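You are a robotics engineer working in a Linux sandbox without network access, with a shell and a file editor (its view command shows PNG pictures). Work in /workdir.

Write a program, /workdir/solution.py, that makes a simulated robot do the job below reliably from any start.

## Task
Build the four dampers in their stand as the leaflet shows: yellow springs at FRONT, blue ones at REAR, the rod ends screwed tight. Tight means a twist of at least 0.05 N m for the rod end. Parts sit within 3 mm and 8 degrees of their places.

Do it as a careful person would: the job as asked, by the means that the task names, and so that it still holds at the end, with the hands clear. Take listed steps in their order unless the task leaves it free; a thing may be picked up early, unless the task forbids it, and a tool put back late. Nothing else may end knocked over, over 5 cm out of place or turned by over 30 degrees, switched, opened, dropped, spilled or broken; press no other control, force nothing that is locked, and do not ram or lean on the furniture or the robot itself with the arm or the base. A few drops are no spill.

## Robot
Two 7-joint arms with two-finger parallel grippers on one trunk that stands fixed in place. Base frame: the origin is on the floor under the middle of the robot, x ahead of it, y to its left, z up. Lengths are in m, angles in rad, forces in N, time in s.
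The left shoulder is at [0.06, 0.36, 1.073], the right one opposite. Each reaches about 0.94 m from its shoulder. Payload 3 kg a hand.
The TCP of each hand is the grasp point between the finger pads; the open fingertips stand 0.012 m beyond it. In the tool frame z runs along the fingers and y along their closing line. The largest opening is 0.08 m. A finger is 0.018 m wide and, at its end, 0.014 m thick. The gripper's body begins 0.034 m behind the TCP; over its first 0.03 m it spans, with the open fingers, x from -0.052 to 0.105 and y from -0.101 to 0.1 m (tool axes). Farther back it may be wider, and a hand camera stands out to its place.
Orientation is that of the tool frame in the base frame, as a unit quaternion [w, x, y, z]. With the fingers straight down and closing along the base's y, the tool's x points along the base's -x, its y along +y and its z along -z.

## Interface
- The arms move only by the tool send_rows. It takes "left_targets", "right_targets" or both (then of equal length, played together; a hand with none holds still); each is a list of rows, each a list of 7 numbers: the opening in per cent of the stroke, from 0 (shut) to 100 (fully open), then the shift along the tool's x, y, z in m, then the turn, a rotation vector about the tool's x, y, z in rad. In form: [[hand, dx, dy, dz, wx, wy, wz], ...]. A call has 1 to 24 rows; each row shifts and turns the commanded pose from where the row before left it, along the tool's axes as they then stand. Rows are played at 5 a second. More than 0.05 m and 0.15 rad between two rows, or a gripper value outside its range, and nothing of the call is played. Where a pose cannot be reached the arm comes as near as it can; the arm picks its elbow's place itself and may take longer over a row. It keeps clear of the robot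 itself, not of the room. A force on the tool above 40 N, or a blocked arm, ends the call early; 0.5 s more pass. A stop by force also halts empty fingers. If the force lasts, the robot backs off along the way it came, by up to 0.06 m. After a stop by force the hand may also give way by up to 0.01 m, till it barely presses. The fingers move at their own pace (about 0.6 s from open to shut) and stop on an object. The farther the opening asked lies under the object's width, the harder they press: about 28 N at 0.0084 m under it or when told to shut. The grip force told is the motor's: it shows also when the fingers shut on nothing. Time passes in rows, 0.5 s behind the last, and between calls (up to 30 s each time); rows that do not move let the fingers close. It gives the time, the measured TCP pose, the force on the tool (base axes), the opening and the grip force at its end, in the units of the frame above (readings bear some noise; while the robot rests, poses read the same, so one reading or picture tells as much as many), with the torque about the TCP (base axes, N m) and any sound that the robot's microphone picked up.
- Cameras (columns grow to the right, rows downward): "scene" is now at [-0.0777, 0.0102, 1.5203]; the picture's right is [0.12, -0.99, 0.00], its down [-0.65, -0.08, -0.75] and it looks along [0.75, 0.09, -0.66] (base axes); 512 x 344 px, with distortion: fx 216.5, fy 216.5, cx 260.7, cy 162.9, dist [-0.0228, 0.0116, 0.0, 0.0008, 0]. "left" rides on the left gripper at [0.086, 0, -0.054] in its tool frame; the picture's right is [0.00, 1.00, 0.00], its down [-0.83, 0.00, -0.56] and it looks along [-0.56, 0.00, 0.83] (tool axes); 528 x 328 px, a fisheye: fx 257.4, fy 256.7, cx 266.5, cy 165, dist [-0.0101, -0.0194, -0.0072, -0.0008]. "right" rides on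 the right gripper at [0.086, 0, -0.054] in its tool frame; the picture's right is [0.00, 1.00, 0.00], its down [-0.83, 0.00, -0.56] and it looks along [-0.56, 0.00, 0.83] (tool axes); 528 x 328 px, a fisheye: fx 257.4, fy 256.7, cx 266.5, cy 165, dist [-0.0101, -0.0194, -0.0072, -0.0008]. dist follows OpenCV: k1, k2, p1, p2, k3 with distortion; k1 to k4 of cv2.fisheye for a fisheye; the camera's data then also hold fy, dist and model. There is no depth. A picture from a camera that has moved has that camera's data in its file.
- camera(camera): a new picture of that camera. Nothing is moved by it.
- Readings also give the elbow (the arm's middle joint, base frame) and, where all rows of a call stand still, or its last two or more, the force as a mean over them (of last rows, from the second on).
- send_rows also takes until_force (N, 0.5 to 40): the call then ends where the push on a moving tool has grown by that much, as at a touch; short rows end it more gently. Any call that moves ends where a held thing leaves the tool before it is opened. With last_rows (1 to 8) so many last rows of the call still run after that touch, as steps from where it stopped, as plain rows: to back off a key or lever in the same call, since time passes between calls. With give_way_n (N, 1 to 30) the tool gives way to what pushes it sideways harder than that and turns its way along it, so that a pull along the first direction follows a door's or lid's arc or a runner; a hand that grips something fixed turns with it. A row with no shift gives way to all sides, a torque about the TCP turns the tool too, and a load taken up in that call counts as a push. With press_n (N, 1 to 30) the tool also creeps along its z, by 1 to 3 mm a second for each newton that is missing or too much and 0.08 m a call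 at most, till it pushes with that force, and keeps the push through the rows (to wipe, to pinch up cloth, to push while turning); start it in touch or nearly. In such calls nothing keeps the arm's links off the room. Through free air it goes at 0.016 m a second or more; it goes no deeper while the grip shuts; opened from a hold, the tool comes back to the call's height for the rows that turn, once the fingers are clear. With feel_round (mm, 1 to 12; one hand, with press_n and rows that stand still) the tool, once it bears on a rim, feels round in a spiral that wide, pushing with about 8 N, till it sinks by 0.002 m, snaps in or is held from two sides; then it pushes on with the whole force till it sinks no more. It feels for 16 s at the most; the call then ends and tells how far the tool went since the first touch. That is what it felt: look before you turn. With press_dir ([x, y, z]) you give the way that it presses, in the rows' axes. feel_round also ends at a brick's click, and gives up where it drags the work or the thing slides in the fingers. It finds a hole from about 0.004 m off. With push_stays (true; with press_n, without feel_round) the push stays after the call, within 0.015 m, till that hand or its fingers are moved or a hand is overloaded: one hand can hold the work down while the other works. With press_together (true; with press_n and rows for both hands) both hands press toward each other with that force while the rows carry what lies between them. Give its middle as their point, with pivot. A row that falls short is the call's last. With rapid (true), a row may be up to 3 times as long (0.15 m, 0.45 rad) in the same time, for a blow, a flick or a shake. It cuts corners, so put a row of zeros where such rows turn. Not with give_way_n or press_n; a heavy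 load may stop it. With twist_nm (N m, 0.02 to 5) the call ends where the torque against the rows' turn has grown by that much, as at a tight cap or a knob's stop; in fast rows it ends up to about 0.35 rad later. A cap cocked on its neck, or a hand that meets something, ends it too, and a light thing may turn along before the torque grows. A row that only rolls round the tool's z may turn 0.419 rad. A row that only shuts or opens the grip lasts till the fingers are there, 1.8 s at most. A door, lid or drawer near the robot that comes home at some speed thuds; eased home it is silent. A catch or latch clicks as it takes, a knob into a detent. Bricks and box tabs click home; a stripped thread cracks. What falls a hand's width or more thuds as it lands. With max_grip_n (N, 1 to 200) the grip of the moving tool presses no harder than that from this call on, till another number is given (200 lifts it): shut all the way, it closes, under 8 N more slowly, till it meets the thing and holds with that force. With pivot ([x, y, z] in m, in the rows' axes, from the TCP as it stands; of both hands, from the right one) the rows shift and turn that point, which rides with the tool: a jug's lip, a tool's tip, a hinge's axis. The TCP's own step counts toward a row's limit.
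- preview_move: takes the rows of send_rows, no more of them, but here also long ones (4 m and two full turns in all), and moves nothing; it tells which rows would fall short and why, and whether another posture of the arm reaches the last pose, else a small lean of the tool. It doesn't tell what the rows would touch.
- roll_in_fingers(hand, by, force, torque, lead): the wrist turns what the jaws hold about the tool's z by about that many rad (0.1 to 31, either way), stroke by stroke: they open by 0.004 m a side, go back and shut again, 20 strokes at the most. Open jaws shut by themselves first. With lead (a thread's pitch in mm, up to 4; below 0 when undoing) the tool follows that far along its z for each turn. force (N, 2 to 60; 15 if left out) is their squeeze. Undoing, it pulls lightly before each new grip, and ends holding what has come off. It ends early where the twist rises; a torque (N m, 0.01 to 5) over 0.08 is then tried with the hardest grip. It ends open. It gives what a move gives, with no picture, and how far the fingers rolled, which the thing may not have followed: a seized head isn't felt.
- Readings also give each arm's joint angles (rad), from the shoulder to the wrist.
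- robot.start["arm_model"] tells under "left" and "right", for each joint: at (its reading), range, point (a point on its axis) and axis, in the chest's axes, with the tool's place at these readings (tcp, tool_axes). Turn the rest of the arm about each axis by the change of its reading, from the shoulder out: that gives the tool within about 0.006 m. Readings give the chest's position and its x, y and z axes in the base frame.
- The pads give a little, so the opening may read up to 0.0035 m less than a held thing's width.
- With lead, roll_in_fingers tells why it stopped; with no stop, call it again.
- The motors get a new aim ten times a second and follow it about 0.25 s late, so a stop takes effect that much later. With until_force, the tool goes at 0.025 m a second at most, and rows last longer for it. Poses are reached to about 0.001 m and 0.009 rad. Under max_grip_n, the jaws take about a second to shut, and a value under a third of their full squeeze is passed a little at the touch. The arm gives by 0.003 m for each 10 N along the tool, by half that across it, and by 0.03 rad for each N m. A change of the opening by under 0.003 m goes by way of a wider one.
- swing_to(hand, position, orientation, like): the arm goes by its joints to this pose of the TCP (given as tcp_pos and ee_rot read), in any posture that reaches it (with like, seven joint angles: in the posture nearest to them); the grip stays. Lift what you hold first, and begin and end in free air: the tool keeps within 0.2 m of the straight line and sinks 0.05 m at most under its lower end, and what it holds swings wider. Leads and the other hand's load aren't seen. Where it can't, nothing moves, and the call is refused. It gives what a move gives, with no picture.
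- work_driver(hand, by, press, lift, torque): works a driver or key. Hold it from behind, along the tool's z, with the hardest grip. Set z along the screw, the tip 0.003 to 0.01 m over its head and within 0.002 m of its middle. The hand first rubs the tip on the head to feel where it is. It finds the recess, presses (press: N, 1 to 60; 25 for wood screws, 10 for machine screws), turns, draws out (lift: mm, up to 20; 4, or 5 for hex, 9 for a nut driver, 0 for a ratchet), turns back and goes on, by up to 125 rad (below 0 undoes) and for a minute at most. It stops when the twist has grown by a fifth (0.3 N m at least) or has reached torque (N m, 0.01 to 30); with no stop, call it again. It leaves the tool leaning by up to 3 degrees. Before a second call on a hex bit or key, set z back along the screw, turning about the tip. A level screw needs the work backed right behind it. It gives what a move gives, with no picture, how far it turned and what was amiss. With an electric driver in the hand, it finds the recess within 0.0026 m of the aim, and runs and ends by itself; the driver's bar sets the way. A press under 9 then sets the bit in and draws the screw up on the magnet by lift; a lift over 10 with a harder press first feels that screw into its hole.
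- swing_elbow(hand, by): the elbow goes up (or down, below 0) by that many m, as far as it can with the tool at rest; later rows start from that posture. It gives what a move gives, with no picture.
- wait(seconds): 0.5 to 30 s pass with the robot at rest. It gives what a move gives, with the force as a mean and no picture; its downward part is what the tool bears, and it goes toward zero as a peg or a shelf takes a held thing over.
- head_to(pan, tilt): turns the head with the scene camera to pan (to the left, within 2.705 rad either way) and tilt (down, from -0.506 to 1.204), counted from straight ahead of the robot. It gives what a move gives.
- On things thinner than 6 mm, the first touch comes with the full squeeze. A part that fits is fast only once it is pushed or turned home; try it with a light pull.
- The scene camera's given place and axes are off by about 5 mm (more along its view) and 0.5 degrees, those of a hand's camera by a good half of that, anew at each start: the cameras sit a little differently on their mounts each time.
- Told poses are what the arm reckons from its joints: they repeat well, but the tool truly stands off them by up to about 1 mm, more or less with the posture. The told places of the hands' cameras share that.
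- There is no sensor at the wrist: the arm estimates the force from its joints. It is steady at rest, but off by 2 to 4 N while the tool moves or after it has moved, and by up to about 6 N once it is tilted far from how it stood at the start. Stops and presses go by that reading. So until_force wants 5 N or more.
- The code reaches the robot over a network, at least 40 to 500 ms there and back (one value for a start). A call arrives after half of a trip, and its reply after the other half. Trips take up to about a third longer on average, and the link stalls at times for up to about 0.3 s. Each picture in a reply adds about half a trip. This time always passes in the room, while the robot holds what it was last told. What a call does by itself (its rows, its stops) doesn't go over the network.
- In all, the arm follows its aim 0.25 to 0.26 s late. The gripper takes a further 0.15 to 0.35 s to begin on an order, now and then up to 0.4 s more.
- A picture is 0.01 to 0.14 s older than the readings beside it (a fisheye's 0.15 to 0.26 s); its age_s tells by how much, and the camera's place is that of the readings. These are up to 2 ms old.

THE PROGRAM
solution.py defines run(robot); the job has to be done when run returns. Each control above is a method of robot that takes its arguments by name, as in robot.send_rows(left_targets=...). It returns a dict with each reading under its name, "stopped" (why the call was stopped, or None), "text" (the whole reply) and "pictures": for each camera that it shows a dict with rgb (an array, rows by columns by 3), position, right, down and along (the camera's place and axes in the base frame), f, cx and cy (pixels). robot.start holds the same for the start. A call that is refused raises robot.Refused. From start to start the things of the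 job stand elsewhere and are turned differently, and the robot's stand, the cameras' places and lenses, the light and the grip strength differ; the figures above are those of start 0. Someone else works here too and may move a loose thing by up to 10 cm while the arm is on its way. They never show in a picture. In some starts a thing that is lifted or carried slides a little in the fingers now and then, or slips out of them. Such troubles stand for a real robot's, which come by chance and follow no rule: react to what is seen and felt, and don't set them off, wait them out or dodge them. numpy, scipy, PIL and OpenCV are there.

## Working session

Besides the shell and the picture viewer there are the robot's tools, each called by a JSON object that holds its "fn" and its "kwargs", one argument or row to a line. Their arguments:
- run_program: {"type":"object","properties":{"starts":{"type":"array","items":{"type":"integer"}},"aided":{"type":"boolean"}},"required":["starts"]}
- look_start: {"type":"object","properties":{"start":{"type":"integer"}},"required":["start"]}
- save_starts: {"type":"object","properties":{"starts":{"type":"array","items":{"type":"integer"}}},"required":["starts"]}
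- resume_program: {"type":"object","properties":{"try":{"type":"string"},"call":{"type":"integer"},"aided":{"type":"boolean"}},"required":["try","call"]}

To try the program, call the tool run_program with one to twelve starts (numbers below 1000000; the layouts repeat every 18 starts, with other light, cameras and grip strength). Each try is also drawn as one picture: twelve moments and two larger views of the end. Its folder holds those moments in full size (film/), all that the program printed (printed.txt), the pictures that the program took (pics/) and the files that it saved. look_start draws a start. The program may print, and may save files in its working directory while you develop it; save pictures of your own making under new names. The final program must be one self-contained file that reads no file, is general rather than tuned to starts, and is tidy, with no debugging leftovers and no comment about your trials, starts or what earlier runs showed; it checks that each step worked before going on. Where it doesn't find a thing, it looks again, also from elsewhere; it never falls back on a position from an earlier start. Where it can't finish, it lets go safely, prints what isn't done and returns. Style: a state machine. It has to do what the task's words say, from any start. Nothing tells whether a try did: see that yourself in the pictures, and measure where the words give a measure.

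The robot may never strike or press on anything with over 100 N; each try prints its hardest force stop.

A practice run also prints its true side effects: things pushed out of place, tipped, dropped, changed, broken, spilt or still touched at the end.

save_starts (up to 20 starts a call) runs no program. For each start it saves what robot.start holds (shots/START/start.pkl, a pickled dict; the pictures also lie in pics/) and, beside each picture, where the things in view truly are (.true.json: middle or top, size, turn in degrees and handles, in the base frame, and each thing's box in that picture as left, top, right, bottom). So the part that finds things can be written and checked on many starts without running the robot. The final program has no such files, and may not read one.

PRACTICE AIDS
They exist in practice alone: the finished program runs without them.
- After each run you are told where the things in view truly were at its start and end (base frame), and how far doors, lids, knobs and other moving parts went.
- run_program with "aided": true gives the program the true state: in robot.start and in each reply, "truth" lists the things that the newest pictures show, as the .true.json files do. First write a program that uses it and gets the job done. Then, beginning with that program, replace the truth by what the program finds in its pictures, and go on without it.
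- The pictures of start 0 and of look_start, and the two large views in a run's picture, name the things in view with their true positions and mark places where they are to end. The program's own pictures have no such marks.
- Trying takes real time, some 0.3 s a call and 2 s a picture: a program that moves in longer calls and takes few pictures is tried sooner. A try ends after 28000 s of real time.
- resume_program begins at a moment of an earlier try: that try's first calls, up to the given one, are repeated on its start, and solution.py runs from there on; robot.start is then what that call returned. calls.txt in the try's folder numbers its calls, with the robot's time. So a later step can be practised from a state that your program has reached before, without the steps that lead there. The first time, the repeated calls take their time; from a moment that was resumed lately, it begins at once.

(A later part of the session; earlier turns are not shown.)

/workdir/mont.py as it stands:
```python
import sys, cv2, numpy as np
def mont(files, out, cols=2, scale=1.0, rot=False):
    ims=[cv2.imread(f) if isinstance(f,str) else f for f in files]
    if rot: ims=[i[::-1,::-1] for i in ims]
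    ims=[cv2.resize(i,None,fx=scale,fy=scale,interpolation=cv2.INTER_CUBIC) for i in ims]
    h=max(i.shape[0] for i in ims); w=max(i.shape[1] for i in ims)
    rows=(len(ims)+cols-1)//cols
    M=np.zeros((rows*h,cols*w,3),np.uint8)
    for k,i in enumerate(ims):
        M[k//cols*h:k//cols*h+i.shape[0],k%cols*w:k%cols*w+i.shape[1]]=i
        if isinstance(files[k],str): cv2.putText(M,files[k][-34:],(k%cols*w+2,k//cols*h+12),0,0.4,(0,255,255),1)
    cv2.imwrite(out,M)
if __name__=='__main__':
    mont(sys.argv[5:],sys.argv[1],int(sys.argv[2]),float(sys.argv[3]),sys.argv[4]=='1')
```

```bash
cd /workdir && cat src/p2.py
```

```text
# ---------------------------------------------------------------- the parts

class Part:
    """A part of some kind with its foot at a place. Its z runs from foot to top, its y across the flats."""

    def __init__(self, kind, foot=np.zeros(3), axes=np.eye(3), **changes):
        self.kind, self.foot, self.axes, self.match = kind, foot, axes, 0.0
        self.spec = KINDS[kind]._replace(**changes)
        self.shape = np.array(self.spec.shape) * [MM, MM, MM, 1, 1]
        self.length = max(z + (half if axis == 2 else radius) for z, radius, half, axis, _ in self.shape)

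    def posed(self, foot, axes=None, match=None):
        """The same part elsewhere."""
        part = copy(self)
        part.foot, part.axes, part.match = foot, self.axes if axes is None else axes, match or self.match
        return part

    def turned(self, rotation, height=0.0):
        """The same part, turned about the point at this height on its axis."""
        return self.posed(self.at(height) - height * rotation @ self.axes[:, 2], rotation @ self.axes)

    def hull(self, margin=0.0):
        """Points all over the part."""
        ring = np.array([heading(angle) for angle in middles(0, 2 * np.pi, 8)]) @ self.axes.T
        return np.concatenate([self.at(z + rise) + (radius + margin) * ring for z, radius, half, axis, _ in self.shape
                               for rise in np.linspace(-1, 1, 2 + int(half / 0.004)) * (half if axis == 2 else radius)])

    def at(self, height):
        return self.foot + height * self.axes[:, 2]

    def clear(self, share=1.0):
        """Whether the pictures show it well enough for a find, or to a share of that."""
        return self.match > share * self.spec.match

    def confirmed(self):
        """Whether the pictures show it well enough for a part that is expected there."""
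        return self.clear(0.62)

    def lean(self):
        return np.arccos(np.clip(self.axes[2, 2], -1, 1))

    def stands(self):
        return self.lean() < 0.8

    def lies(self):
        return 0.8 <= self.lean() < 2.4

    def bearing(self):
        """Where the top of a lying part points."""
        return np.arctan2(self.axes[1, 2], self.axes[0, 2])

    def spins(self, count, sweep=2 * np.pi):
        """The part at count turns about its own axis."""
        return [self.turned(turn(self.axes[:, 2] * sweep * k / count)) for k in range(count)]

    def yaw(self):
        return np.arctan2(self.axes[1, 0], self.axes[0, 0])

    def crossed(self, points, eye, beyond=False):
        """For each cylinder, whether it meets the lines of sight before the points, or beyond them."""
        start, ray = (points - self.foot) @ self.axes, (eye - points) @ self.axes * (-1 if beyond else 1) + 1e-12
        hits = []
        for z, radius, half, axis, _ in self.shape:
            axis, place = int(axis), start - z * UP
            flat, course = np.delete(place, axis, 1), np.delete(ray, axis, 1)
            speed = (course ** 2).sum(1)
            nearest = -(flat * course).sum(1) / speed
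            chord = np.sqrt(np.maximum(nearest ** 2 - ((flat ** 2).sum(1) - radius ** 2) / speed, 0))
            middle, span = -place[:, axis] / ray[:, axis], np.abs(half / ray[:, axis])
            hits.append(np.maximum(np.maximum(nearest - chord, middle - span), 0)
                        < np.minimum(nearest + chord, middle + span))
        return np.array(hits)

    def outline(self, eye, step=0.0015):
        """Points, tangents, outward directions and colours along the outline as seen from eye."""
        pieces = []
        for z, radius, half, axis, colour in self.shape:
            centre, along = self.at(z), self.axes[:, int(axis)]
            height = (eye - centre) @ along
            toward = eye - centre - height * along
            graze = np.arccos(min(radius / np.linalg.norm(toward), 1))
            plane = unit(np.array([toward, np.cross(along, toward)]))
            for sign in (-1, 1):
                rise = middles(-half, half, 2 * half / step)[:, None] * along
                out = np.array([np.cos(graze), sign * np.sin(graze)]) @ plane
                pieces.append(np.broadcast_arrays(centre + radius * out + rise, along, out, colour))
                far = sign * height > half and colour != WHITE_WALL
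                arc = (graze, 2 * np.pi - graze) if far else (-graze, graze)
                angles = middles(*arc, (arc[1] - arc[0]) * radius / step)
                out = np.c_[np.cos(angles), np.sin(angles)] @ plane
                pieces.append(np.broadcast_arrays(centre + radius * out + sign * half * along,
                                                  np.cross(along, out), out + sign * along, colour))
        points, tangents, outward, colours = np.concatenate(pieces, 1)
        beside = points + 0.0003 * outward
        alike = (self.shape[:, 4:] == colours[:, 0]) & (colours[:, 0] != WHITE_WALL)
        shown = ~(self.crossed(beside, eye) | self.crossed(beside, eye, beyond=True) & alike).any(0)
        return points[shown], tangents[shown], outward[shown], colours[shown, 0].astype(int)


class Underside(Part):
    """A body as seen from below, where the square foot of its lug stands out against the room."""

    def __init__(self, body):
        super().__init__("body", body.foot, body.axes, shape=KINDS["body"].shape[0:3:2])

    def outline(self, eye, step=0.0015):
        rows = box_outline((eye - self.foot) @ self.axes, UP * LUG_HALF[2], LUG_HALF, step / 4)
        points, tangents, outward = np.swapaxes(rows, 0, 1) @ self.axes.T
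        shown = ~self.crossed(self.foot + points, eye, beyond=True).any(0)
        lug = self.foot + points[shown], tangents[shown], outward[shown], np.full(shown.sum(), BLACK)
        return [np.concatenate(pair) for pair in zip(super().outline(eye, step), lug)]


def stack(kinds, seat):
    """What shows of these kinds on a damper, as one part in the frame of another's seat."""
    shape = [(z + (KINDS[kind].seat - seat.spec.seat) / MM, radius, half, axis, colour)
             for kind in kinds for z, radius, half, axis, colour in KINDS[kind].shape
             if axis == 2 and KINDS[kind].seat + z * MM > 0.009]
    return Part(seat.kind, seat.foot, seat.axes, shape=shape)


def whole_damper(spring):
    """A body that carries all its parts. It is taken up by its spring and put in by its cup."""
    shape = KINDS["body"].shape[:3] + stack([spring, "cup", "rod end"], Part("body")).spec.shape
    return Part("body", shape=shape, grip=0.09, jaws=KINDS[spring].jaws, fallen=(1.57, 1.4, 1.72))


def outline_match(views, part, shifts):
    """For each shift of the part, how much of its outline the views show, from 0 to 1."""
    total, seen = np.zeros(len(shifts)), 0.0
    for view in views:
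        points, tangents, outward, colours = part.outline(view.place, 0.0025)
        pixel, normal = view.edge_pixels(points, tangents, outward)
        middle = part.at(part.length / 2)
        pixels = pixel[:, None] + view.project(middle + shifts) - view.project(middle)
        inner, outer = (view.sample(pixels + side * normal[:, None], colours) for side in (-1.8, 1.8))
        coils = np.isin(colours, (YELLOW, BLUE))
        for side in (inner, outer) if coils.any() else ():
            side[coils] = cv2.dilate(side[coils], np.ones((3, 1)))
        contrast = np.tanh((inner - outer) / 0.15)
        contrast[colours == METAL] **= 2
        shown = view.sees(points)
        total += shown @ contrast / len(points)
        seen += shown.mean()
    return total / max(seen, min(0.6 * len(views), 1.5))


def best_match(views, parts, shifts):
    """The best of these parts at the best of these shifts."""
    matches = np.array([outline_match(views, part, shifts) for part in parts])
    which, where = np.unravel_index(matches.argmax(), matches.shape)
    return parts[which].posed(parts[which].foot + shifts[where], match=matches.max())


def fit_part(views, part, spread, frame=np.eye(3), pivot=0.0):
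    """Fits a part to edges. spread says how far it may shift and turn in frame, about a height on its axis."""
    centre = part.at(pivot)

    def moved(x, points):
        return centre + frame @ x[:3] + (points - centre) @ turn(frame @ x[3:]).T

    def misses(x):
        return np.concatenate([((view.project(moved(x, points)) - pixel) * normal).sum(1) * weight
                               for view, points, pixel, normal, weight in edges]) / 2

    x, found = np.zeros(6), part
    for reach in (4, 3, 2, 1.5):
        edges = []
        for view in views:
            outline = found.outline(view.place)
            points = part.foot + (outline[0] - found.foot) @ found.axes @ part.axes.T
            edges.append((view, points, *view.find_edges(*outline, reach)))
        x = improve(misses, x, np.zeros(6), np.maximum(spread, 1e-6), reach / 8)
        found = part.posed(moved(x, part.foot), turn(frame @ x[3:]) @ part.axes)
    found.match = outline_match(views, found, np.zeros((1, 3)))[0]
    return found


def shifts_within(half, step, frame=np.eye(3)):
    """A grid of shifts that fills a box."""
    ticks = [np.arange(-round(h / step), round(h / step) + 1) * step for h in half]
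    return np.stack(np.meshgrid(*ticks, indexing="ij"), -1).reshape(-1, 3) @ frame.T


def resting_poses(sample, floor, leans):
    """The ways in which a part like the sample can rest on a level floor with these leans."""
    poses = []
    for lean in leans:
        part = sample.posed(np.zeros(3), turn([lean, 0, 0]))
        if lean:
            part.foot[2] = -part.hull()[:, 2].min()
        yaws = middles(0, 2 * np.pi, 16 + 330 * part.length if part.lies() else 3 if part.kind == "rod end" else 1)
        poses += [part.posed(part.foot + UP * floor, turn(UP * yaw) @ part.axes) for yaw in yaws]
    return poses


def spot_parts(views, poses, centre, half):
    """Searches a patch of table for parts that rest like one of the poses. Gives them, the clearest first."""
    height, radius, _, _, colour = poses[0].shape[0]
    grid = table_grid(np.r_[centre[:2], poses[0].at(height)[2]], half, GRID_STEP)
    strength = cv2.dilate(blobs(views, grid, int(colour), max(2 * radius, 0.013)), np.ones((TILE, TILE)))
    tiles = (slice(TILE // 2, None, TILE),) * 2
    found = []
    for spot in grid[tiles][strength[tiles] > 0.15]:
        guesses = [pose.posed(pose.foot + (spot - pose.at(height)) * [1, 1, 0]) for pose in poses]
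        guess = best_match(views, guesses, shifts_within(np.array([1, 1, 0]) * TILE * GRID_STEP / 2, 0.0013))
        if guess.confirmed():
            found.append(fit_part(views, guess, np.array([0.003, 0.003, 0.0007, 0.005, 0.005, 0.3]), pivot=height))
    found.sort(key=lambda part: -part.match)
    return [part for k, part in enumerate(found)
            if all(np.linalg.norm(part.at(height) - other.at(height)) > 0.02 for other in found[:k])]


def measure_stray(views, guess):
    """Measures a part that was spotted outside its tray, from closer views."""
    middle = guess.length / 2
    tips = (-0.3, -0.15, 0, 0.15, 0.3) if guess.lies() else (0,)
    poses = [guess.turned(turn(UP * yaw) @ turn(guess.axes[:, 0] * tip), middle)
             for yaw in np.arange(-0.3, 0.31, 0.1) for tip in tips]
    poses += [pose.turned(turn(UP * np.pi), middle) for pose in poses]
    part = best_match(views, poses, shifts_within((0.008, 0.008, 0.007), 0.001) + UP * 0.003)
    tip = 0.1 if guess.lies() else 0.005
    part = fit_part(views, part, np.array([0.002, 0.002, 0.002, tip, tip, 0.1]), pivot=middle)
    return best_match(views, part.spins(18, np.pi), np.zeros((1, 3)))


def find_in_fingers(view, part, frame, pivot):
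    """Looks for a held part: as it was gripped, else slid down, else also tipped about the grip."""
    shifts, slides = shifts_within((0, 0.001, 0.001), 0.0005, frame), np.arange(-0.004, 0.025, 0.002)
    tips = np.arange(-6, 7) * 0.05 if part.length > 0.03 else [0]
    slides = slides[slides < part.length - pivot + 0.011]
    found, best = part, best_match([view], [part], shifts).match
    for angles, margin in (([0], 0.06), (tips, 0.1)):
        poses = [part.turned(turn(frame[:, 1] * angle), pivot) for angle in angles]
        other = best_match([view], [pose.posed(pose.at(-slide)) for pose in poses for slide in slides], shifts)
        if other.match > best + margin:
            found, best = other, other.match
    spread = np.array([0.0004, 0.0005, 0.0003 if found is part else 0.002, 0.01, 0.0005 / max(pivot, 0.01), 0.0])
    return fit_part([view], found, spread, frame, pivot)


def rose_with_hand(before, after, part):
    """Whether a part has kept its place in the picture rather than on the bench, while the hand rose."""
    points = part.hull()[:, None] + shifts_within((0.003, 0.003, 0), 0.0015)
    first, stayed, followed = (view.sample(view.project(spots), WHITE) for view, spots in
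                               ((before, points), (after, points), (after, points + after.place - before.place)))
    return np.abs(followed - first).mean() < np.abs(stayed - first).mean()


def measure_lug(view, body):
    """Gives a body turned about its axis as a view from below shows its lug."""
    found = best_match([view], Underside(body).spins(24, np.pi), shifts_within((0.001, 0.002, 0.003), 0.0005))
    found = fit_part([view], found, np.array([0.001, 0.001, 0.001, 0.03, 0.03, 0.3]), body.axes)
    seen = found.axes[:, 0] @ body.axes
    return body.turned(turn(body.axes[:, 2] * np.arctan2(seen[1], seen[0])))


def find_on_damper(views, seat, hinge):
    """Looks for a part on a damper that may lean about a hinge, from its seat up to where it goes on."""
    entry, middle = seat.spec.entry, seat.length / 2
    poses = [pose.turned(turn(lean), hinge[2] - seat.foot[2]) for lean in shifts_within((0.49, 0.49, 0), 0.07)
             for pose in seat.spins(3 if seat.kind == "rod end" else 1, np.pi) if np.linalg.norm(lean) < 0.5]
    part = best_match(views, poses, shifts_within((0.0036, 0.0036, entry / 2 + 0.005), 0.0012) + UP * entry / 2)
    return fit_part(views, part, np.array([0.002, 0.002, 0.002, 0.03, 0.03, 0.1]), pivot=middle)


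def tray_row(parts, pegs):
    """Those of the parts that stand in one row of a tray, turned along it; a lone body is turned like its peg."""
    parts = [part for part in parts if part.clear(0.8)]
    rows = [parts[:1]]
    for first, last in combinations(parts, 2):
        step = TRAY_PITCH * unit(last.foot - first.foot)
        count = round(np.linalg.norm(last.foot - first.foot) / TRAY_PITCH)
        if count <= 3:
            rows.append([part for k in range(count + 1) for part in parts
                         if np.linalg.norm(part.foot - first.foot - k * step) < 0.006])
    # Two clear parts vouch for fainter ones in their row.
    rows = [[part for part in row if part.clear() or sum(other.clear() for other in row) > 1] for row in rows]
    row = max(rows, key=lambda members: sum(part.match ** 3 for part in members))
    if len(row) < 2:
        return [part.posed(part.foot, peg.axes) for part, peg in product(row, pegs)
                if part.kind == "body" and np.linalg.norm(part.foot - peg.foot) < 0.01][:1] or row
    along = row[-1].foot - row[0].foot
    return [part.posed(part.foot, turn(UP * np.arctan2(along[1], along[0]))) for part in row]
```

```bash
cd /workdir && cat src/p3.py; ls; cat notes.sh res.sh mk.sh
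```

```text
# ---------------------------------------------------------------- the arms

class Trouble(Exception):
    """A step did not work."""


class Arm:
    """One arm. Rows count from the commanded pose, so that pose is tracked here as aim and axes."""

    def __init__(self, robot, hand):
        self.robot, self.hand, self.reply = robot, hand, robot.start
        self.aim, self.axes = self.pose()
        self.opening = min(self.width(), STROKE)
        self.shoulder = np.add(robot.start["chest position"], [0.06, 0.36 * SIDE[hand], 0.0])
        self.mount = np.zeros(6)
        self.misses = []  # the poses at which a grasp has failed

    def read(self, name):
        return self.reply[f"{self.hand}_{name}"]

    def pose(self):
        return np.array(self.read("tcp_pos")), Rotation.from_quat(np.roll(self.read("ee_rot"), -1)).as_matrix()

    def width(self):
        return self.read("gripper_width")

    def holds(self, grasp):
        return self.opening + 0.001 < self.width() < grasp.opening - 0.005 and self.read("grasp_force") > 3

    def look(self):
        return View(self.robot.camera(camera=self.hand)["pictures"][self.hand], self.mount, self.width())

    def azimuth(self, place):
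        return np.arctan2(place[1] - self.shoulder[1], place[0] - self.shoulder[0])

    def middle_yaw(self, place):
        """The tool's yaw at which the wrist is in the middle of its range."""
        return self.azimuth(place) - WRIST_MIDDLE * SIDE[self.hand]

    def slack(self, place, axes):
        """How much of the arm's length is to spare at this pose."""
        wrist = (place - self.shoulder) @ axes - [0.0, 0.0, 0.207]
        return 0.7194 - np.hypot(np.hypot(*wrist[:2]) - 0.088, wrist[2])

    def yaw_of(self, place, axes):
        """The yaw of these tool axes, counted within the wrist's range."""
        middle = self.middle_yaw(place)
        return middle + wrap(np.arctan2(-axes[0, 1] - axes[1, 0], axes[1, 1] - axes[0, 0]) - middle)

    def play(self, rows, **options):
        """Plays rows of shift and turn; tells whether they ran to their end."""
        for first in range(0, len(rows), 24):
            batch = np.round(rows[first:first + 24], 4)
            targets = [[float(100 * self.opening / STROKE), *row] for row in batch.tolist()]
            self.reply = self.robot.send_rows(**{f"{self.hand}_targets": targets}, **options)
            if self.reply["stopped"]:
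                self.aim, self.axes = self.pose()
                return False
            for row in batch:
                self.aim, self.axes = self.aim + self.axes @ row[:3], self.axes @ turn(row[3:])
        return True

    def attitude(self, place, axes):
        """Tool axes as a tilt about the base's x and y, and a yaw."""
        return turn_vector(tipped(-axes[:, 2])) + UP * self.yaw_of(place, axes)

    def turning(self, place, axes, count):
        """The tool's axes at count steps from the aim to a pose, by the way round that the wrist can take."""
        attitudes = np.linspace(self.attitude(self.aim, self.axes), self.attitude(place, axes), count + 1)
        return [turn([x, y, 0]) @ tool_axes(yaw) for x, y, yaw in attitudes]

    def push(self, place, axes=None, step=0.002, swing=0.05, **options):
        """Aims straight at a pose, whatever the hand touches; tells whether nothing stopped it."""
        axes = self.axes if axes is None else axes
        shift, spin = place - self.aim, self.attitude(place, axes) - self.attitude(self.aim, self.axes)
        count = int(max(np.linalg.norm(shift) / step, np.linalg.norm(spin) / swing)) + 1
        way = self.turning(place, axes, count)
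        rows = [np.r_[shift @ now / count, turn_vector(now.T @ then)] for now, then in zip(way, way[1:])]
        return self.play(rows + [np.zeros(6)], **options)

    def move(self, place, axes=None, step=0.035, swing=0.12, **options):
        """Goes straight to a pose through free air and checks that it got there."""
        axes = self.axes if axes is None else axes
        for _ in range(3):
            blocked = not self.push(place, axes, step, swing, **options) and "held thing" not in self.reply["stopped"]
            reached, reached_axes = self.pose()
            if np.linalg.norm(self.read("contact_force")) < 8:
                # The arm follows in small steps: only a miss beyond these is wholly an error of the tracking.
                self.aim = reached - 0.7 * np.clip(reached - self.aim, -0.0007, 0.0007)
                self.axes = reached_axes @ turn(-0.7 * np.clip(turn_vector(self.axes.T @ reached_axes), -0.006, 0.006))
            else:
                blocked = True
            if np.linalg.norm(reached - place) < 0.005 and np.linalg.norm(turn_vector(axes.T @ reached_axes)) < 0.05:
                return
            if blocked:
                break
        raise Trouble(f"the {self.hand} hand did not get to {np.round(place, 3)}")

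    def settle(self, place, axes=None, step=0.01):
        """Moves to a pose as exactly as the arm can."""
        for _ in range(3):
            self.move(place, axes, step)
            if np.abs(self.pose()[0] - place).max() < 0.0006:
                break

    def rise(self):
        if self.aim[2] < CARRY_HEIGHT - 0.005:
            self.move(np.r_[self.aim[:2], CARRY_HEIGHT], step=0.012)

    def raise_elbow(self):
        """Keeps the forearm away from the room's side."""
        with suppress(self.robot.Refused):
            self.reply = self.robot.swing_elbow(hand=self.hand, by=0.2)

    def travel(self, place, axes):
        """Goes to a pose over the top of everything on the bench."""
        self.rise()
        self.move(np.r_[place[:2], max(place[2], CARRY_HEIGHT)], axes)
        if place[2] < CARRY_HEIGHT:
            self.move(place, axes, step=0.015)

    def park(self):
        """Goes aside, and puts the elbow back into its first posture."""
        place, axes = np.array([0.5, 0.45 * SIDE[self.hand], 1.0]), tool_axes(0, 0.1)
        if np.linalg.norm(self.aim - place) < 0.01:
            return
        self.travel(place, axes)
        self.reply = self.robot.swing_to(hand=self.hand, position=place.tolist(),
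                                         orientation=np.roll(Rotation.from_matrix(axes).as_quat(), 1).tolist(),
                                         like=list(self.robot.start[f"{self.hand}_joint angles"]))
        self.aim, self.axes = self.pose()

    def lower(self, place, feel_from=0.0):
        """Lowers what is held until it rests, about at this place. Tells how much higher that is."""
        for height in np.r_[np.arange(feel_from, 0, -0.0015), np.arange(-1, -6, -1) * MM]:
            free = self.push(place + UP * height, step=0.004, until_force=14)
            if not free or self.pose()[0][2] - self.aim[2] > (0.002 if height > 0 else 0.0016):
                break
        return self.pose()[0][2] - place[2]

    def roll(self, angle):
        """Turns the tool about its z; tells how far it got."""
        before, count = self.yaw_of(self.aim, self.axes), int(abs(angle) / 0.25) + 1
        self.play([[0, 0, 0, 0, 0, angle / count]] * count)
        return before - self.yaw_of(self.aim, self.axes)

    def set_jaws(self, opening):
        self.opening = opening
        for _ in range(2):
            if self.play([np.zeros(6)] * 8):
                break

    def set_gap(self, gap):
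        """Sets the jaws like a spanner. Jaws that stop short of their order would clamp at the first touch."""
        for attempt in range(8):
            self.set_jaws(gap + 0.006 + 0.001 * attempt)
            self.set_jaws(gap + 0.0003 * (attempt % 3))
            if gap - 0.0006 < self.width() < self.opening:
                break

    def twist(self):
        """The torque on an eye that prises the jaws apart."""
        width = min(self.width(), EYE_DIAGONAL)
        lever = np.sqrt(EYE_DIAGONAL ** 2 - width ** 2) + 0.2 * width
        return self.read("grasp_force") * lever if width > self.opening else 0.0


# ---------------------------------------------------------------- planning a grasp

class Grasp(namedtuple("Grasp", "cost hand part goal place axes opening")):
    """Takes a part to a goal. place and axes are the hand's pose in the part's own frame."""

    def hand_at(self, part):
        return part.foot + part.axes @ self.place, part.axes @ self.axes


def cheapest(grasps):
    return min(grasps, key=lambda grasp: grasp.cost)


def hand_boxes(opening):
    """The hand's shape in the tool frame, as rows of x from, to; |y| from, to; z from, to."""
    half = opening / 2
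    return np.array([
        [-0.022, 0.022, 0, 0.102, -0.1, -0.034], [-0.052, -0.028, 0, 0.016, -0.083, -0.043],
        [0.07, 0.105, 0, 0.022, -0.08, -0.046], [0, 0.09, 0, 0.015, -0.11, -0.065],
        [-0.05, 0.05, 0, 0.05, -0.27, -0.1], [-0.012, 0.012, half, half + 0.026, -0.034, -0.018],
        [-0.011, 0.011, half, half + 0.02, -0.018, -0.01], [-0.009, 0.009, half, half + 0.014, -0.01, 0.012]])


def hand_hull(place, axes, opening):
    """Points all over a hand at this pose."""
    shares = shifts_within((0.5, 0.5, 0.5), 1 / 6) + 0.5
    points = np.concatenate([box[::2] + shares * (box[1::2] - box[::2]) for box in hand_boxes(opening)])
    return place + np.r_[points, points * [1, -1, 1]] @ axes.T


def clearance(place, axes, opening, points):
    """The least distance, up to a centimetre, between the hand at this pose and the points or the bench."""
    boxes = hand_boxes(opening)
    up = np.array([axes[2, 0], -abs(axes[2, 1]), axes[2, 2]])
    least = place[2] + np.minimum(boxes[:, ::2] * up, boxes[:, 1::2] * up).sum(1).min() - BENCH_MIDDLE[2] + 0.003
    local = (points - place) @ axes
    local = local[local[:, 2] < 0.022]
    local[:, 1] = np.abs(local[:, 1])
    gaps = np.maximum(boxes[:, None, ::2] - local, local - boxes[:, None, 1::2])
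    distances = np.linalg.norm(np.maximum(gaps, 0), axis=-1) + np.minimum(gaps.max(-1), 0)
    return distances.min(initial=min(least, 0.01))


def pose_cost(arm, place, axes, opening, obstacles):
    """How bad a pose of the hand is."""
    slack = min(arm.slack(place, axes), arm.slack(np.r_[place[:2], CARRY_HEIGHT], axes))
    yaw, tilt = arm.yaw_of(place, axes), np.arccos(np.clip(-axes[2, 2], -1, 1))
    sideways = abs(axes[:, 2] @ heading(arm.azimuth(place) + np.pi / 2))
    if slack < 0.012 or abs(yaw - arm.middle_yaw(place)) > 2.65 - sideways:
        return np.inf
    gap = clearance(place, axes, opening, obstacles)
    misses = sum(np.linalg.norm(place - spot) < 0.006 and np.linalg.norm(axes - way) < 0.4 for spot, way in arm.misses)
    return (max(0.005 - gap, 0) * 1000 + max(0.001 - gap, 0) * 20000 + max(0.025 - slack, 0) * 100
            + 0.3 * yaw ** 2 + tilt + tilt ** 2 + 8 * sideways ** 2 + 8 * misses ** 2)


def fingertip_depth(pitch):
    return 0.012 * np.cos(pitch) + 0.009 * abs(np.sin(pitch))


def top_grips(part, offered=False):
    """The ways to hold a part from its top, each as cost, place, axes and opening."""
    count = 36 if part.kind != "rod end" else 4 if offered else 2
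    for lift, pitch, k in product((0, 0.005) if offered else (0,), np.arange(0, 0.51, 0.1), range(count)):
        place = part.at(part.spec.grip + lift + fingertip_depth(pitch) - fingertip_depth(0))
        yield 600 * lift, place, part.axes @ tool_axes(2 * np.pi * k / count, pitch), part.spec.jaws[0]


def fallen_grips(part, height, most_pitch, skew=0.0):
    """The ways to take up a fallen part at this height on its axis. Jaws that close askew turn it."""
    floor, spot = max(part.hull()[:, 2].min(), BENCH_MIDDLE[2]), part.at(height)
    usual, thickness, _ = part.spec.jaws
    yaws = part.bearing() + np.array([0, np.pi]) if part.lies() else middles(0, 2 * np.pi, 12)
    lifts = (0, 0.007) if part.length > 0.03 else (0,)
    across, along = np.cos(skew), abs(np.sin(skew))
    span = min((thickness + 0.018 * along) / across, thickness * across + part.length * along)
    for yaw, pitch, lift in product(yaws, np.arange(-most_pitch, most_pitch + 0.01, 0.1), lifts):
        place = np.r_[spot[:2], max(spot[2], floor + 0.0015 + lift + fingertip_depth(pitch))]
        yield 400 * lift, place, tool_axes(yaw + skew, pitch), np.clip(usual + span - thickness, usual, STROKE)


def skew_cost(part, skew, obstacles):
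    """How bad it is if closing jaws swing a fallen part round: it must not shove a tray."""
    walls = obstacles[obstacles[:, 2] > part.hull()[:, 2].min() + 0.004, :2]
    swung = part.turned(turn(UP * (skew if abs(skew) < 1.2 else 0.0)), part.length / 2)
    before, after = (np.mean(cdist(pose.hull()[:, :2], walls).min(1) < 0.007) for pose in (part, swung))
    return 3 * abs(skew) + 500 * max(after - before, 0)


def rate_grips(arm, part, grips, obstacles):
    """The grips as grasps that have no goal yet, the best first."""
    return sorted((Grasp(cost + pose_cost(arm, place, axes, opening, obstacles), arm.hand, part, None,
                         (place - part.foot) @ part.axes, part.axes.T @ axes, opening)
                   for cost, place, axes, opening in grips), key=lambda grasp: grasp.cost)


def plan_grasp(arm, part, grips, goals, obstacles, at_part=None):
    """The grip that leaves the hand most room at the part, where there may be other obstacles, and at a goal."""
    grasps, known = rate_grips(arm, part, grips, obstacles if at_part is None else at_part), {}
    best = grasps[0]._replace(cost=np.inf)
    for grasp, goal in product(grasps, goals):
        if grasp.cost >= min(best.cost, WORST_COST):
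            break
        place, axes = grasp.hand_at(goal)
        key = tuple(np.round(np.r_[place, axes.ravel(), grasp.opening], 3))
        if key not in known:
            known[key] = pose_cost(arm, place, axes, grasp.opening, obstacles)
        best = cheapest([best, grasp._replace(cost=grasp.cost + known[key], goal=goal)])
    return best


crop.py
dev
dr.sh
mk.sh
mont.py
notes.sh
pics
res.sh
runs
shots
show.sh
solution.py
src
src_old
start0
sum.sh
tmp
#!/bin/bash
awk -v a=$2 -v b=$3 '$1>=a && $1<=b' runs/$1/notes.txt | grep -v "Not done" | grep -Ev "${4:-zzzz}" | sed 's/  */ /g; s/yellow spring/ysp/g; s/blue spring/bsp/g; s/_part//g' | cut -c1-150
#!/bin/bash
# res.sh run call until maxset state extras...
python3 dev/mkres.py $1 $2; sed "s/%UNTIL%/$3/; s/%MAXSET%/$4/; s/%STATE%/$5/" dev/go.py > tmp/go.py; shift 5
./mk.sh src/p4.py dev/spy.py dev/dbg.py tmp/res.py tmp/go.py "$@"
#!/bin/bash
cd /workdir; cat src/p0.py src/c0.py src/p1.py $(ls src/p2.py 2>/dev/null) src/p3.py "$@" > solution.py; python3 -c "import ast;ast.parse(open('solution.py').read())"
```

```bash
cd /workdir && ./notes.sh 053_start15 438 700 "zzzz" | cut -c1-220 | head -80
```

```text
448 examine rod end 1 find_on_damper fit rod end m 0.36 [752.6 42.3 835.7] yaw 90 lean 14 err [-14 -79 -8] y-161 t0
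448 examine rod end 1 find_on_damper fit cup m 0.39 [761.3 22.9 836.2] yaw 91 lean 28 err [-4 13 10] y-41 t0
448 examine rod end 1 find_on_damper fit ysp m -0.01 [759.5 54. 823.7] yaw 96 lean 27 err [-16 41 42] y-90 t0
448 examine rod end 1 find_on_damper fit body m 0.24 [767.6 65.3 749.3] yaw 90 lean 17 err [-10 -48 -2] y-90 t0
466 find_stray body 1 measure_stray fit body m 0.79 [776.6 61.3 763.7] yaw 0 lean 98 err [-1 -1 0] y-90 t98
466 find_stray body 1 GRASP lay_aside left [776.6 61.3 763.7] cost 5.3 open 34 0/17 -40/17 [609.3 29.3 764.3] w 79.9
469 pick body 1 pick fit body m 0.69 [776.9 60.4 763.6] yaw 1 lean 98 err [-1 -1 0] y-90 t98
473 pick body 1 GRASP lay_aside left [776.9 60.4 763.6] cost 5.3 open 34 0/17 -40/17 [609.3 29.3 764.3] w 23.0
484 lay_aside body 1 high -1.8
505 find_stray body 1 measure_stray fit body m 0.88 [608.4 29.4 753.1] yaw -40 lean 91 err [ 0 0 -1] y-130 t91
505 find_stray body 1 GRASP hold_out left [608.4 29.4 753.1] cost 1.5 open 34 -39/0 -90/89 [650. 34.6 930. ] w 79.9
508 pick body 1 pick fit body m 0.76 [608.6 29.3 753.1] yaw -40 lean 91 err [ 1 0 -1] y-130 t91
512 pick body 1 GRASP hold_out left [608.6 29.3 753.1] cost 1.5 open 34 -39/0 -90/89 [650. 34.6 930. ] w 23.0
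517 hold_out body 1 measure_lug fit body m 0.50 [649. 32.4 927.2] yaw 93 lean 5 err [ 2 -1 1] y-180 t1
523 take_over body 1 take_over fit body m 0.67 [648.6 33.1 930.2] yaw 93 lean 1 err [-2 0 4] y-180 t1
528 take_over body 1 GRASP hold_out right [648.6 33.1 930.2] cost 0.8 open 34 22/11 20/11 [765. 62. 749.] w 23.8
539 insert body 1 find_in_fingers fit body m 0.69 [763.7 63. 786.2] yaw 90 lean 0 err [-2 1 1] y177 t1
539 insert body 1 held [18.1 0.7 94. ] lean 0.3 err [-2 1 1] y177 t1
545 insert body 1 high 7.8
547 insert body 1 find_in_fingers fit body m 0.60 [764.8 64.7 776.7] yaw 90 lean 0 err [-1 2 -2] y177 t1
547 insert body 1 held [18.5 1.7 97. ] lean 0.4 err [-1 2 -2] y177 t1
556 insert body 1 high 3.9
558 insert body 1 find_in_fingers fit body m 0.69 [763.5 62.4 783.7] yaw 98 lean 0 err [-2 1 1] y-175 t1
558 insert body 1 held [18.5 0.4 94.2] lean 0.2 err [-2 1 1] y-175 t1
564 insert body 1 high 7.3
566 insert body 1 find_in_fingers fit body m 0.62 [763.4 64.3 779.4] yaw 82 lean 0 err [-2 1 0] y169 t1
566 insert body 1 held [19. 1.3 94.8] lean 0.1 err [-2 1 0] y169 t1
573 insert body 1 high 6.2
575 insert body 1 find_in_fingers fit body m 0.69 [768.2 65.6 778.1] yaw 106 lean 3 err [ 0 1 -2] y-169 t1
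575 insert body 1 held [15.2 0.8 97.8] lean 2.5 err [ 0 1 -2] y-169 t1
584 insert body 1 high 4.9
586 insert body 1 find_in_fingers fit body m 0.68 [760.8 62.7 782.8] yaw 74 lean 1 err [-2 1 1] y159 t1
586 insert body 1 held [18. 0.6 94.4] lean 0.6 err [-2 1 1] y159 t1
592 insert body 1 high 7.7
594 insert body 1 find_in_fingers fit body m 0.63 [765. 65.1 777.7] yaw 90 lean 0 err [-1 2 -1] y175 t1
594 insert body 1 held [18.4 1.6 96.7] lean 0.3 err [-1 2 -1] y175 t1
603 insert body 1 high 3.9
605 insert body 1 find_in_fingers fit body m 0.68 [762.3 61.9 782.7] yaw 90 lean 0 err [-2 1 0] y177 t1
605 insert body 1 held [19. 0.9 94.9] lean 0.3 err [-2 1 0] y177 t1
613 insert body 1 high 6.7
615 insert body 1 find_in_fingers fit body m 0.68 [764.4 64.7 781.3] yaw 90 lean 0 err [-1 1 0] y177 t1
615 insert body 1 held [19.1 1.1 94.8] lean 0.2 err [-1 1 0] y177 t1
623 insert body 1 high 6.9
625 insert body 1 find_in_fingers fit body m 0.64 [765.8 62.5 779.3] yaw 90 lean 1 err [-1 2 -2] y176 t0
625 insert body 1 held [18.8 1.1 96.4] lean 0.6 err [-1 2 -2] y176 t0
633 insert body 1 high 5.1
635 insert body 1 find_in_fingers fit body m 0.70 [767.3 63.9 780.5] yaw 90 lean 0 err [-1 1 -1] y177 t0
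635 insert body 1 held [18.6 0.9 95.8] lean 0.1 err [-1 1 -1] y177 t0
642 insert body 1 high 5.9
644 insert body 1 find_in_fingers fit body m 0.69 [761.9 62. 781.6] yaw 90 lean 0 err [-1 1 1] y177 t0
644 insert body 1 held [17.8 0.7 94.5] lean 0.0 err [-1 1 1] y177 t0
651 insert body 1 high 6.4
653 insert body 1 find_in_fingers fit body m 0.71 [765.8 65.6 778.6] yaw 90 lean 1 err [-1 1 -1] y178 t0
653 insert body 1 held [18.3 0.8 96.9] lean 0.7 err [-1 1 -1] y178 t0
661 insert body 1 high 4.8
662 PRINT insert: the body does not go in
671 recover body 1 high -4.4
683 examine body 1 find_on_damper fit body m 0.15 [763.8 59.7 757.7] yaw 88 lean 24 err [ -2 -40 5] y-90 t0
692 pick body 1 pick fit body m 0.30 [646.9 34.1 744.6] yaw 177 lean 0 err [-2 -1 5] y178 t0
694 PRINT pick: the left hand did not get to [0.6 0. 0.8]
```

```bash
cd /workdir && cat dev/w2.py; python3 dev/w2.py 053_start15,517 
```

```text
exec(open('dev/lib.py').read())
ims=[]
for a in sys.argv[1:]:
    r,*ns=a.split(','); L=[d for d in log(r) if 'pic' in d]
    for n in ns:
        d=[d for d in L if d['n']<=int(n)][-1]; im=np.asarray(d['pic']['rgb'])[...,::-1].copy()
        cv2.putText(im,'%s %d %s m%.0f'%(r,d['n'],d['tag'],im.mean()),(4,14),0,0.5,(0,255,255)); ims.append(im)
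while len(ims)%3: ims.append(ims[0]*0)
cv2.imwrite('tmp/a.png',np.vstack([np.hstack(ims[i:i+3]) for i in range(0,len(ims),3)]))
```

View /workdir/tmp/a.png

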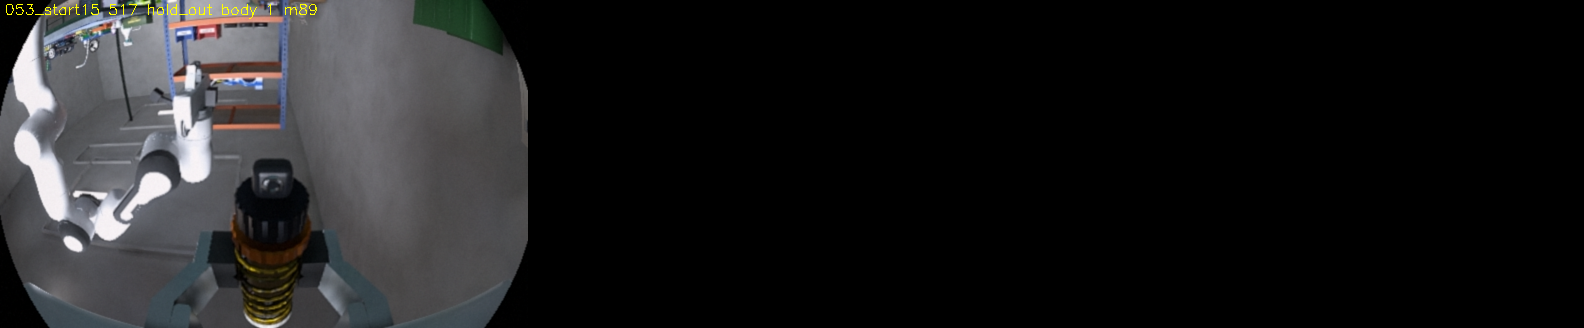

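```bash
cd /workdir && cat dev/lib.py; grep -l measure_lug dev/*.py tmp/*.py; grep -h "measure_lug" runs/*/notes.txt | sed 's/  */ /g' | cut -c1-130; grep -l "measure_lug" runs/*/notes.txt
```

```text
import glob,json,pickle,sys,time,os
sys.path[:0]=['/workdir','/workdir/dev']
for f in ['p0','c0','p1','p2','p3','p4']:
    if os.path.exists('/workdir/src/%s.py'%f): exec(compile(open('/workdir/src/%s.py'%f).read(),'/workdir/src/%s.py'%f,'exec'))
np.set_printoptions(suppress=True,linewidth=200,precision=2)
from mont import mont
def loadp(png):
    p=json.load(open(png[:-4]+'.json')); p['rgb']=cv2.imread(png)[...,::-1].copy(); return p
def gam(im,g=0.6): return (255*(np.clip(im,0,255)/255.)**g).astype(np.uint8)[...,::-1].copy()
def log(run):
    run=glob.glob('/workdir/runs/*%s'%run)[-1] if not run.startswith('/') else run
    L=[]
    with open(run+'/log.pkl','rb') as f:
        while True:
            try: L.append(pickle.load(f))
            except EOFError: return L
def tnear(d,name,p):
    T=[t for t in d.get('truth',[]) if name in t['name']]
    return min(T,key=lambda t:np.linalg.norm(np.array(t['centre'])-p),default=None)
def dump(L,a,b,names=('body','end')):
    for d in L:
        if not a<=d['n']<=b or d['call']=='camera': continue
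        h='left' if 'left_targets' in d['kw'] or d['kw'].get('hand')=='left' else 'right'; rows=np.array(d['kw'].get(h+'_targets',[[0]*7])); p=np.array(d[h+'_tcp_pos'])
        T=[tnear(d,n,p) for n in names]
        print(d['n'],'ask %.1f'%(rows[0,0]*.8),'roll %.2f'%rows[:,6].sum(),'w %.1f'%(d[h+'_gripper_width']*1e3),d[h+'_grasp_force'],p*1e3,d[h+'_contact_force'],*[t and (np.round(np.array(t['centre'])*1e3).astype(int).tolist(),t['yaw'],t['tilt']) for t in T],'STOP' if d['stopped'] else '')
def dump2(L,a,b):
    for p,d in zip(L,L[1:]):
        if not a<=d['n']<=b or d['call']=='camera': continue
        h='left' if 'left_targets' in d['kw'] or d['kw'].get('hand')=='left' else 'right'; rows=np.array(d['kw'].get(h+'_targets',[[0]*7])); P=np.array(d[h+'_tcp_pos'])
        R=Rotation.from_quat(np.roll(d[h+'_ee_rot'],-1)).as_matrix(); y=np.degrees(np.arctan2(-R[0,1],R[1,1])); e,b_=tnear(d,'end',P),tnear(d,'body',P)
        print(d['n'],'dt %.1f ask %.1f'%(d['time']-p.get('time',0),rows[0,0]*.8),'roll %.2f'%rows[:,6].sum(),'w %.1f'%(d[h+'_gripper_width']*1e3),d[h+'_grasp_force'],'eye',e['yaw'],'off %.0f'%wrap(e['yaw']-y,180),'body',b_['yaw'],b_['tilt'],'tz',d[h+'_torque'][2],'STOP' if d['stopped'] else '')
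KIND={'damper body':'body','damper spring':'yellow spring','spring cup':'cup','rod end':'rod end'}
def tpart(t):
    p=Part(KIND[t['name']],np.array(t['centre']),turn(UP*np.radians(t['yaw']))); p.foot=p.foot-UP*p.length/2; return p
def zoom(v,parts,size=300,half=None,g=0.7,txt=''):
    p=parts[0]; P=p.outline(v.place)[0]; px=v.project(P); c=(px.max(0)+px.min(0))/2; half=half or (px.max(0)-px.min(0)).max()*0.65; s=size/2/half
    M=np.array([[-s,0,size/2+s*c[0]],[0,-s,size/2+s*c[1]]]); im=gam(cv2.warpAffine(v.image,M,(size,size),flags=cv2.INTER_CUBIC),g)
    for p,col in zip(parts,[(0,0,255),(0,255,0),(255,0,255),(255,255,0)]*4):
        for q in v.project(p.outline(v.place)[0])@M[:,:2].T+M[:,2]: cv2.circle(im,tuple(np.round(q).astype(int).tolist()),1,col,-1)
    cv2.putText(im,txt,(2,12),0,0.4,(0,255,255)); return im
def data(): return pickle.load(open('/workdir/tmp/data.pkl','rb'))
def view(d,M): return View(d['pic'],M[d['kw']['camera']],d['opening'])
def hand_of(d): return 'left' if 'left_targets' in d['kw'] or d['kw'].get('hand')=='left' or d['kw'].get('camera')=='left' else 'right'
def yp(d):
    h=hand_of(d); R=Rotation.from_quat(np.roll(d[h+'_ee_rot'],-1)).as_matrix(); return '%d/%d'%(np.degrees(np.arctan2(-R[0,1],R[1,1])),np.degrees(np.arcsin(-R[2,0]*0.99999)))
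def events(L,a=0,b=1e9):
    last={}
    for d in L:
        if 'left_tcp_pos' not in d: continue
        for k in range(4):
            c=np.array([.765,.0347+(1.5-k)*.056,.797]); t=tnear(d,'body',c)
            if not t: continue
            e=np.linalg.norm(t['centre']-c); s='ok' if e<0.003 and t['tilt']<4 else 'lean' if e<0.025 and t['tilt']>=4 else None
            if s and s!=last.get(k,'ok') and a<=d['n']<=b: print(d['n'],d['tag'],'socket',k,s,np.array(t['centre'])*1e3,t['tilt'],np.array(d[hand_of(d)+'_tcp_pos'])*1e3,yp(d))
            if s: last[k]=s
def state(run,n=1e9):
    S=[]
    with open('/workdir/runs/%s/states.pkl'%run,'rb') as f:
        while True:
            try: S.append(pickle.load(f))
            except EOFError: return [s for s in S if s['n']<=n][-1]
def tpart2(t,kind=None):
    p=Part(kind or KIND[t['name']],np.array(t['centre']),turn(UP*np.radians(t['yaw']))); p.foot=p.foot-UP*p.length/2; return p
class Fake: pass
def job_for(run,n,L=None):
    L=L or log(run); s=state(run,n); r=Fake(); ds=[d for d in L if d['n']<=n]; r.start=[d for d in ds if 'left_tcp_pos' in d][-1]
    r.start.setdefault('chest position',[0,0,1.073]); j=Job(r); j.stand=s['stand']; j.done=set(s['done']); j.step=s['step']
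    j.pegs=[Part(*p) for p in s['pegs']] if len(s['pegs']) and isinstance(s['pegs'][0],tuple) else []; j.stock=[Part(*p) for p in s['stock']]
    d=[d for d in ds if 'pic' in d][-1]; j.arm=j.arms[d['kw']['camera']]
    for h in HANDS: j.arms[h].mount=s['mount'][h]
    return j,view(d,s['mount']),d
def sets(pat='*'):
    for f in sorted(glob.glob('/workdir/tmp/set/%s.pkl'%pat)):
        yield (os.path.basename(f)[:-4],)+pickle.load(open(f,'rb'))
ORDER=['damper body','damper spring','spring cup','rod end']
def true_socket(d,k):
    """kinds present in socket k by the truth, and the body's lean"""
    out=[]; lean=0
    for name,z,kind in zip(ORDER,(.797,.804,.832,.854),('body','yellow spring' if k<2 else 'blue spring','cup','rod end')):
        c=np.array([.765,.0347+(1.5-k)*.056,z]); t=tnear(d,name,c)
        if not t or abs(t['centre'][2]-z)>0.006 or np.linalg.norm(t['centre']-c)>0.03: break
        out.append(kind); lean=lean or t["tilt"]%180*(kind=="body")
    return out,lean
def job_of(stand,mount,d):
    r=Fake(); r.start=d['reply']; r.start.setdefault('chest position',[0,0,1.073]); j=Job(r); j.stand=stand; j.arm=j.arms[d['kw']['camera']]
    j.done={(kind,k) for k in range(4) for kind in true_socket(d,k)[0]}; w=d['tag'].split(); j.step=(' '.join(w[1:-1]),int(w[-1])); return j
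def q(x): return 'n%d %s'%(len(x),np.round(np.percentile(x,[0,2,10,50,90,98,100]),2)) if len(x) else 'none'
def dump3(L,a,b):
    for p,d in zip(L,L[1:]):
        if not a<=d['n']<=b or d['call']=='camera': continue
        h=hand_of(d); rows=np.array(d['kw'].get(h+'_targets',[[0]*7])); P=np.array(d[h+'_tcp_pos'])
        R=Rotation.from_quat(np.roll(d[h+'_ee_rot'],-1)).as_matrix(); y=np.degrees(np.arctan2(-R[0,1],R[1,1])); e,b_=tnear(d,'end',P),tnear(d,'body',P)
        print(d['n'],'r%.2f'%rows[:,6].sum(),'w%.1f'%(d[h+'_gripper_width']*1e3),d[h+'_grasp_force'],*np.round(P*1e3,1),'y%d'%y,'eye',*np.round(np.array(e['centre'])*1e3).astype(int),'off %.0f'%wrap(e['yaw']-y,180),'b',round(b_['centre'][2]*1e3),int(b_['yaw']),b_['tilt'],'STOP' if d['stopped'] else '')
tmp/a.py
tmp/e5.py
tmp/e6.py
486 hold_out body 1 measure_lug fit body m 0.60 [651. 37.6 930.4] yaw 46 lean 7 err [ 0 -1 1] y-133 t7
555 hold_out body 0 measure_lug fit body m 0.39 [652.5 39.5 929.6] yaw 141 lean 9 err [1 2 0] y-158 t7
676 hold_out body 0 measure_lug fit body m 0.34 [649. 40.9 931.6] yaw -179 lean 8 err [0 3 2] y-170 t12
933 hold_out body 3 measure_lug fit body m 0.07 [651.6 37.1 933.6] yaw -163 lean 3 err [-113 27 185] y-90 t0
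1107 hold_out body 3 measure_lug fit body m 0.61 [650.6 22.7 929.5] yaw -119 lean 1 err [-1 0 0] y59 t2
146 hold_out body 2 measure_lug fit body m 0.64 [650.8 59.7 937.1] yaw 100 lean 38 err [ 0 -1 -1] y-51 t37
269 hold_out body 2 measure_lug fit body m 0.65 [649.3 35.2 932.3] yaw 45 lean 4 err [-2 0 1] y46 t4
175 hold_out body 1 measure_lug fit body m 0.67 [650.1 32.4 931.8] yaw -88 lean 7 err [-2 -1 1] y-102 t7
138 hold_out body 1 measure_lug fit body m 0.29 [650.4 45.8 936.6] yaw 33 lean 30 err [ 1 -1 5] y171 t30
295 hold_out body 1 measure_lug fit body m 0.65 [650.9 35. 930.4] yaw -14 lean 5 err [1 1 1] y-12 t3
421 hold_out body 0 measure_lug fit body m 0.62 [648.7 39.2 929.8] yaw -177 lean 7 err [0 1 0] y4 t7
134 hold_out body 1 measure_lug fit body m 0.63 [649.5 30. 929.2] yaw 170 lean 1 err [0 0 0] y-11 t1
203 hold_out body 0 measure_lug fit body m 0.65 [650. 39.2 929. ] yaw 148 lean 8 err [ 1 1 -1] y-34 t7
246 hold_out body 2 measure_lug fit body m 0.62 [650.3 37.1 929. ] yaw 135 lean 6 err [2 1 1] y-46 t7
421 hold_out body 0 measure_lug fit body m 0.63 [650.1 30.8 929.3] yaw 11 lean 10 err [0 1 0] y-169 t7
223 hold_out body 2 measure_lug fit body m 0.66 [651.1 34.2 931.3] yaw -34 lean 8 err [0 1 1] y-34 t7
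424 hold_out body 3 measure_lug fit body m 0.61 [649.9 38.7 929.7] yaw 129 lean 7 err [2 2 0] y126 t7
513 hold_out body 1 measure_lug fit body m 0.63 [650.9 33. 926.2] yaw 178 lean 1 err [0 0 0] y179 t0
576 hold_out body 1 measure_lug fit body m 0.68 [651.6 34.6 926.5] yaw -172 lean 3 err [ 0 -2 -1] y-171 t1
640 hold_out body 1 measure_lug fit body m 0.30 [650.8 35.8 931.1] yaw -110 lean 12 err [ 1 -8 4] y-151 t0
700 hold_out body 1 measure_lug fit body m 0.51 [651.4 34.3 929.6] yaw -178 lean 1 err [0 2 4] y-156 t9
762 hold_out body 1 measure_lug fit body m 0.69 [651.5 35.4 928.5] yaw -158 lean 3 err [ 0 0 -2] y-155 t0
829 hold_out body 1 measure_lug fit body m 0.70 [651.5 34.6 925.2] yaw -171 lean 2 err [ 0 0 -1] y-151 t1
893 hold_out body 1 measure_lug fit body m 0.71 [649.6 37.7 929.5] yaw 27 lean 1 err [-1 -1 2] y28 t2
974 hold_out body 1 measure_lug fit body m 0.49 [651.2 34.4 927.5] yaw 123 lean 4 err [ 0 -1 1] y-140 t1
1036 hold_out body 1 measure_lug fit body m 0.69 [651.4 38.4 928. ] yaw 38 lean 6 err [ 0 -1 -2] y-139 t1
517 hold_out body 1 measure_lug fit body m 0.50 [649. 32.4 927.2] yaw 93 lean 5 err [ 2 -1 1] y-180 t1
runs/045_start11/notes.txt
runs/046_start15/notes.txt
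runs/047_start16/notes.txt
runs/047_start17/notes.txt
runs/047_start19/notes.txt
runs/047_start20/notes.txt
runs/047_start21/notes.txt
runs/047_start22/notes.txt
runs/048_start19/notes.txt
runs/050_start33/notes.txt
runs/052_start15/notes.txt
runs/053_start15/notes.txt
```

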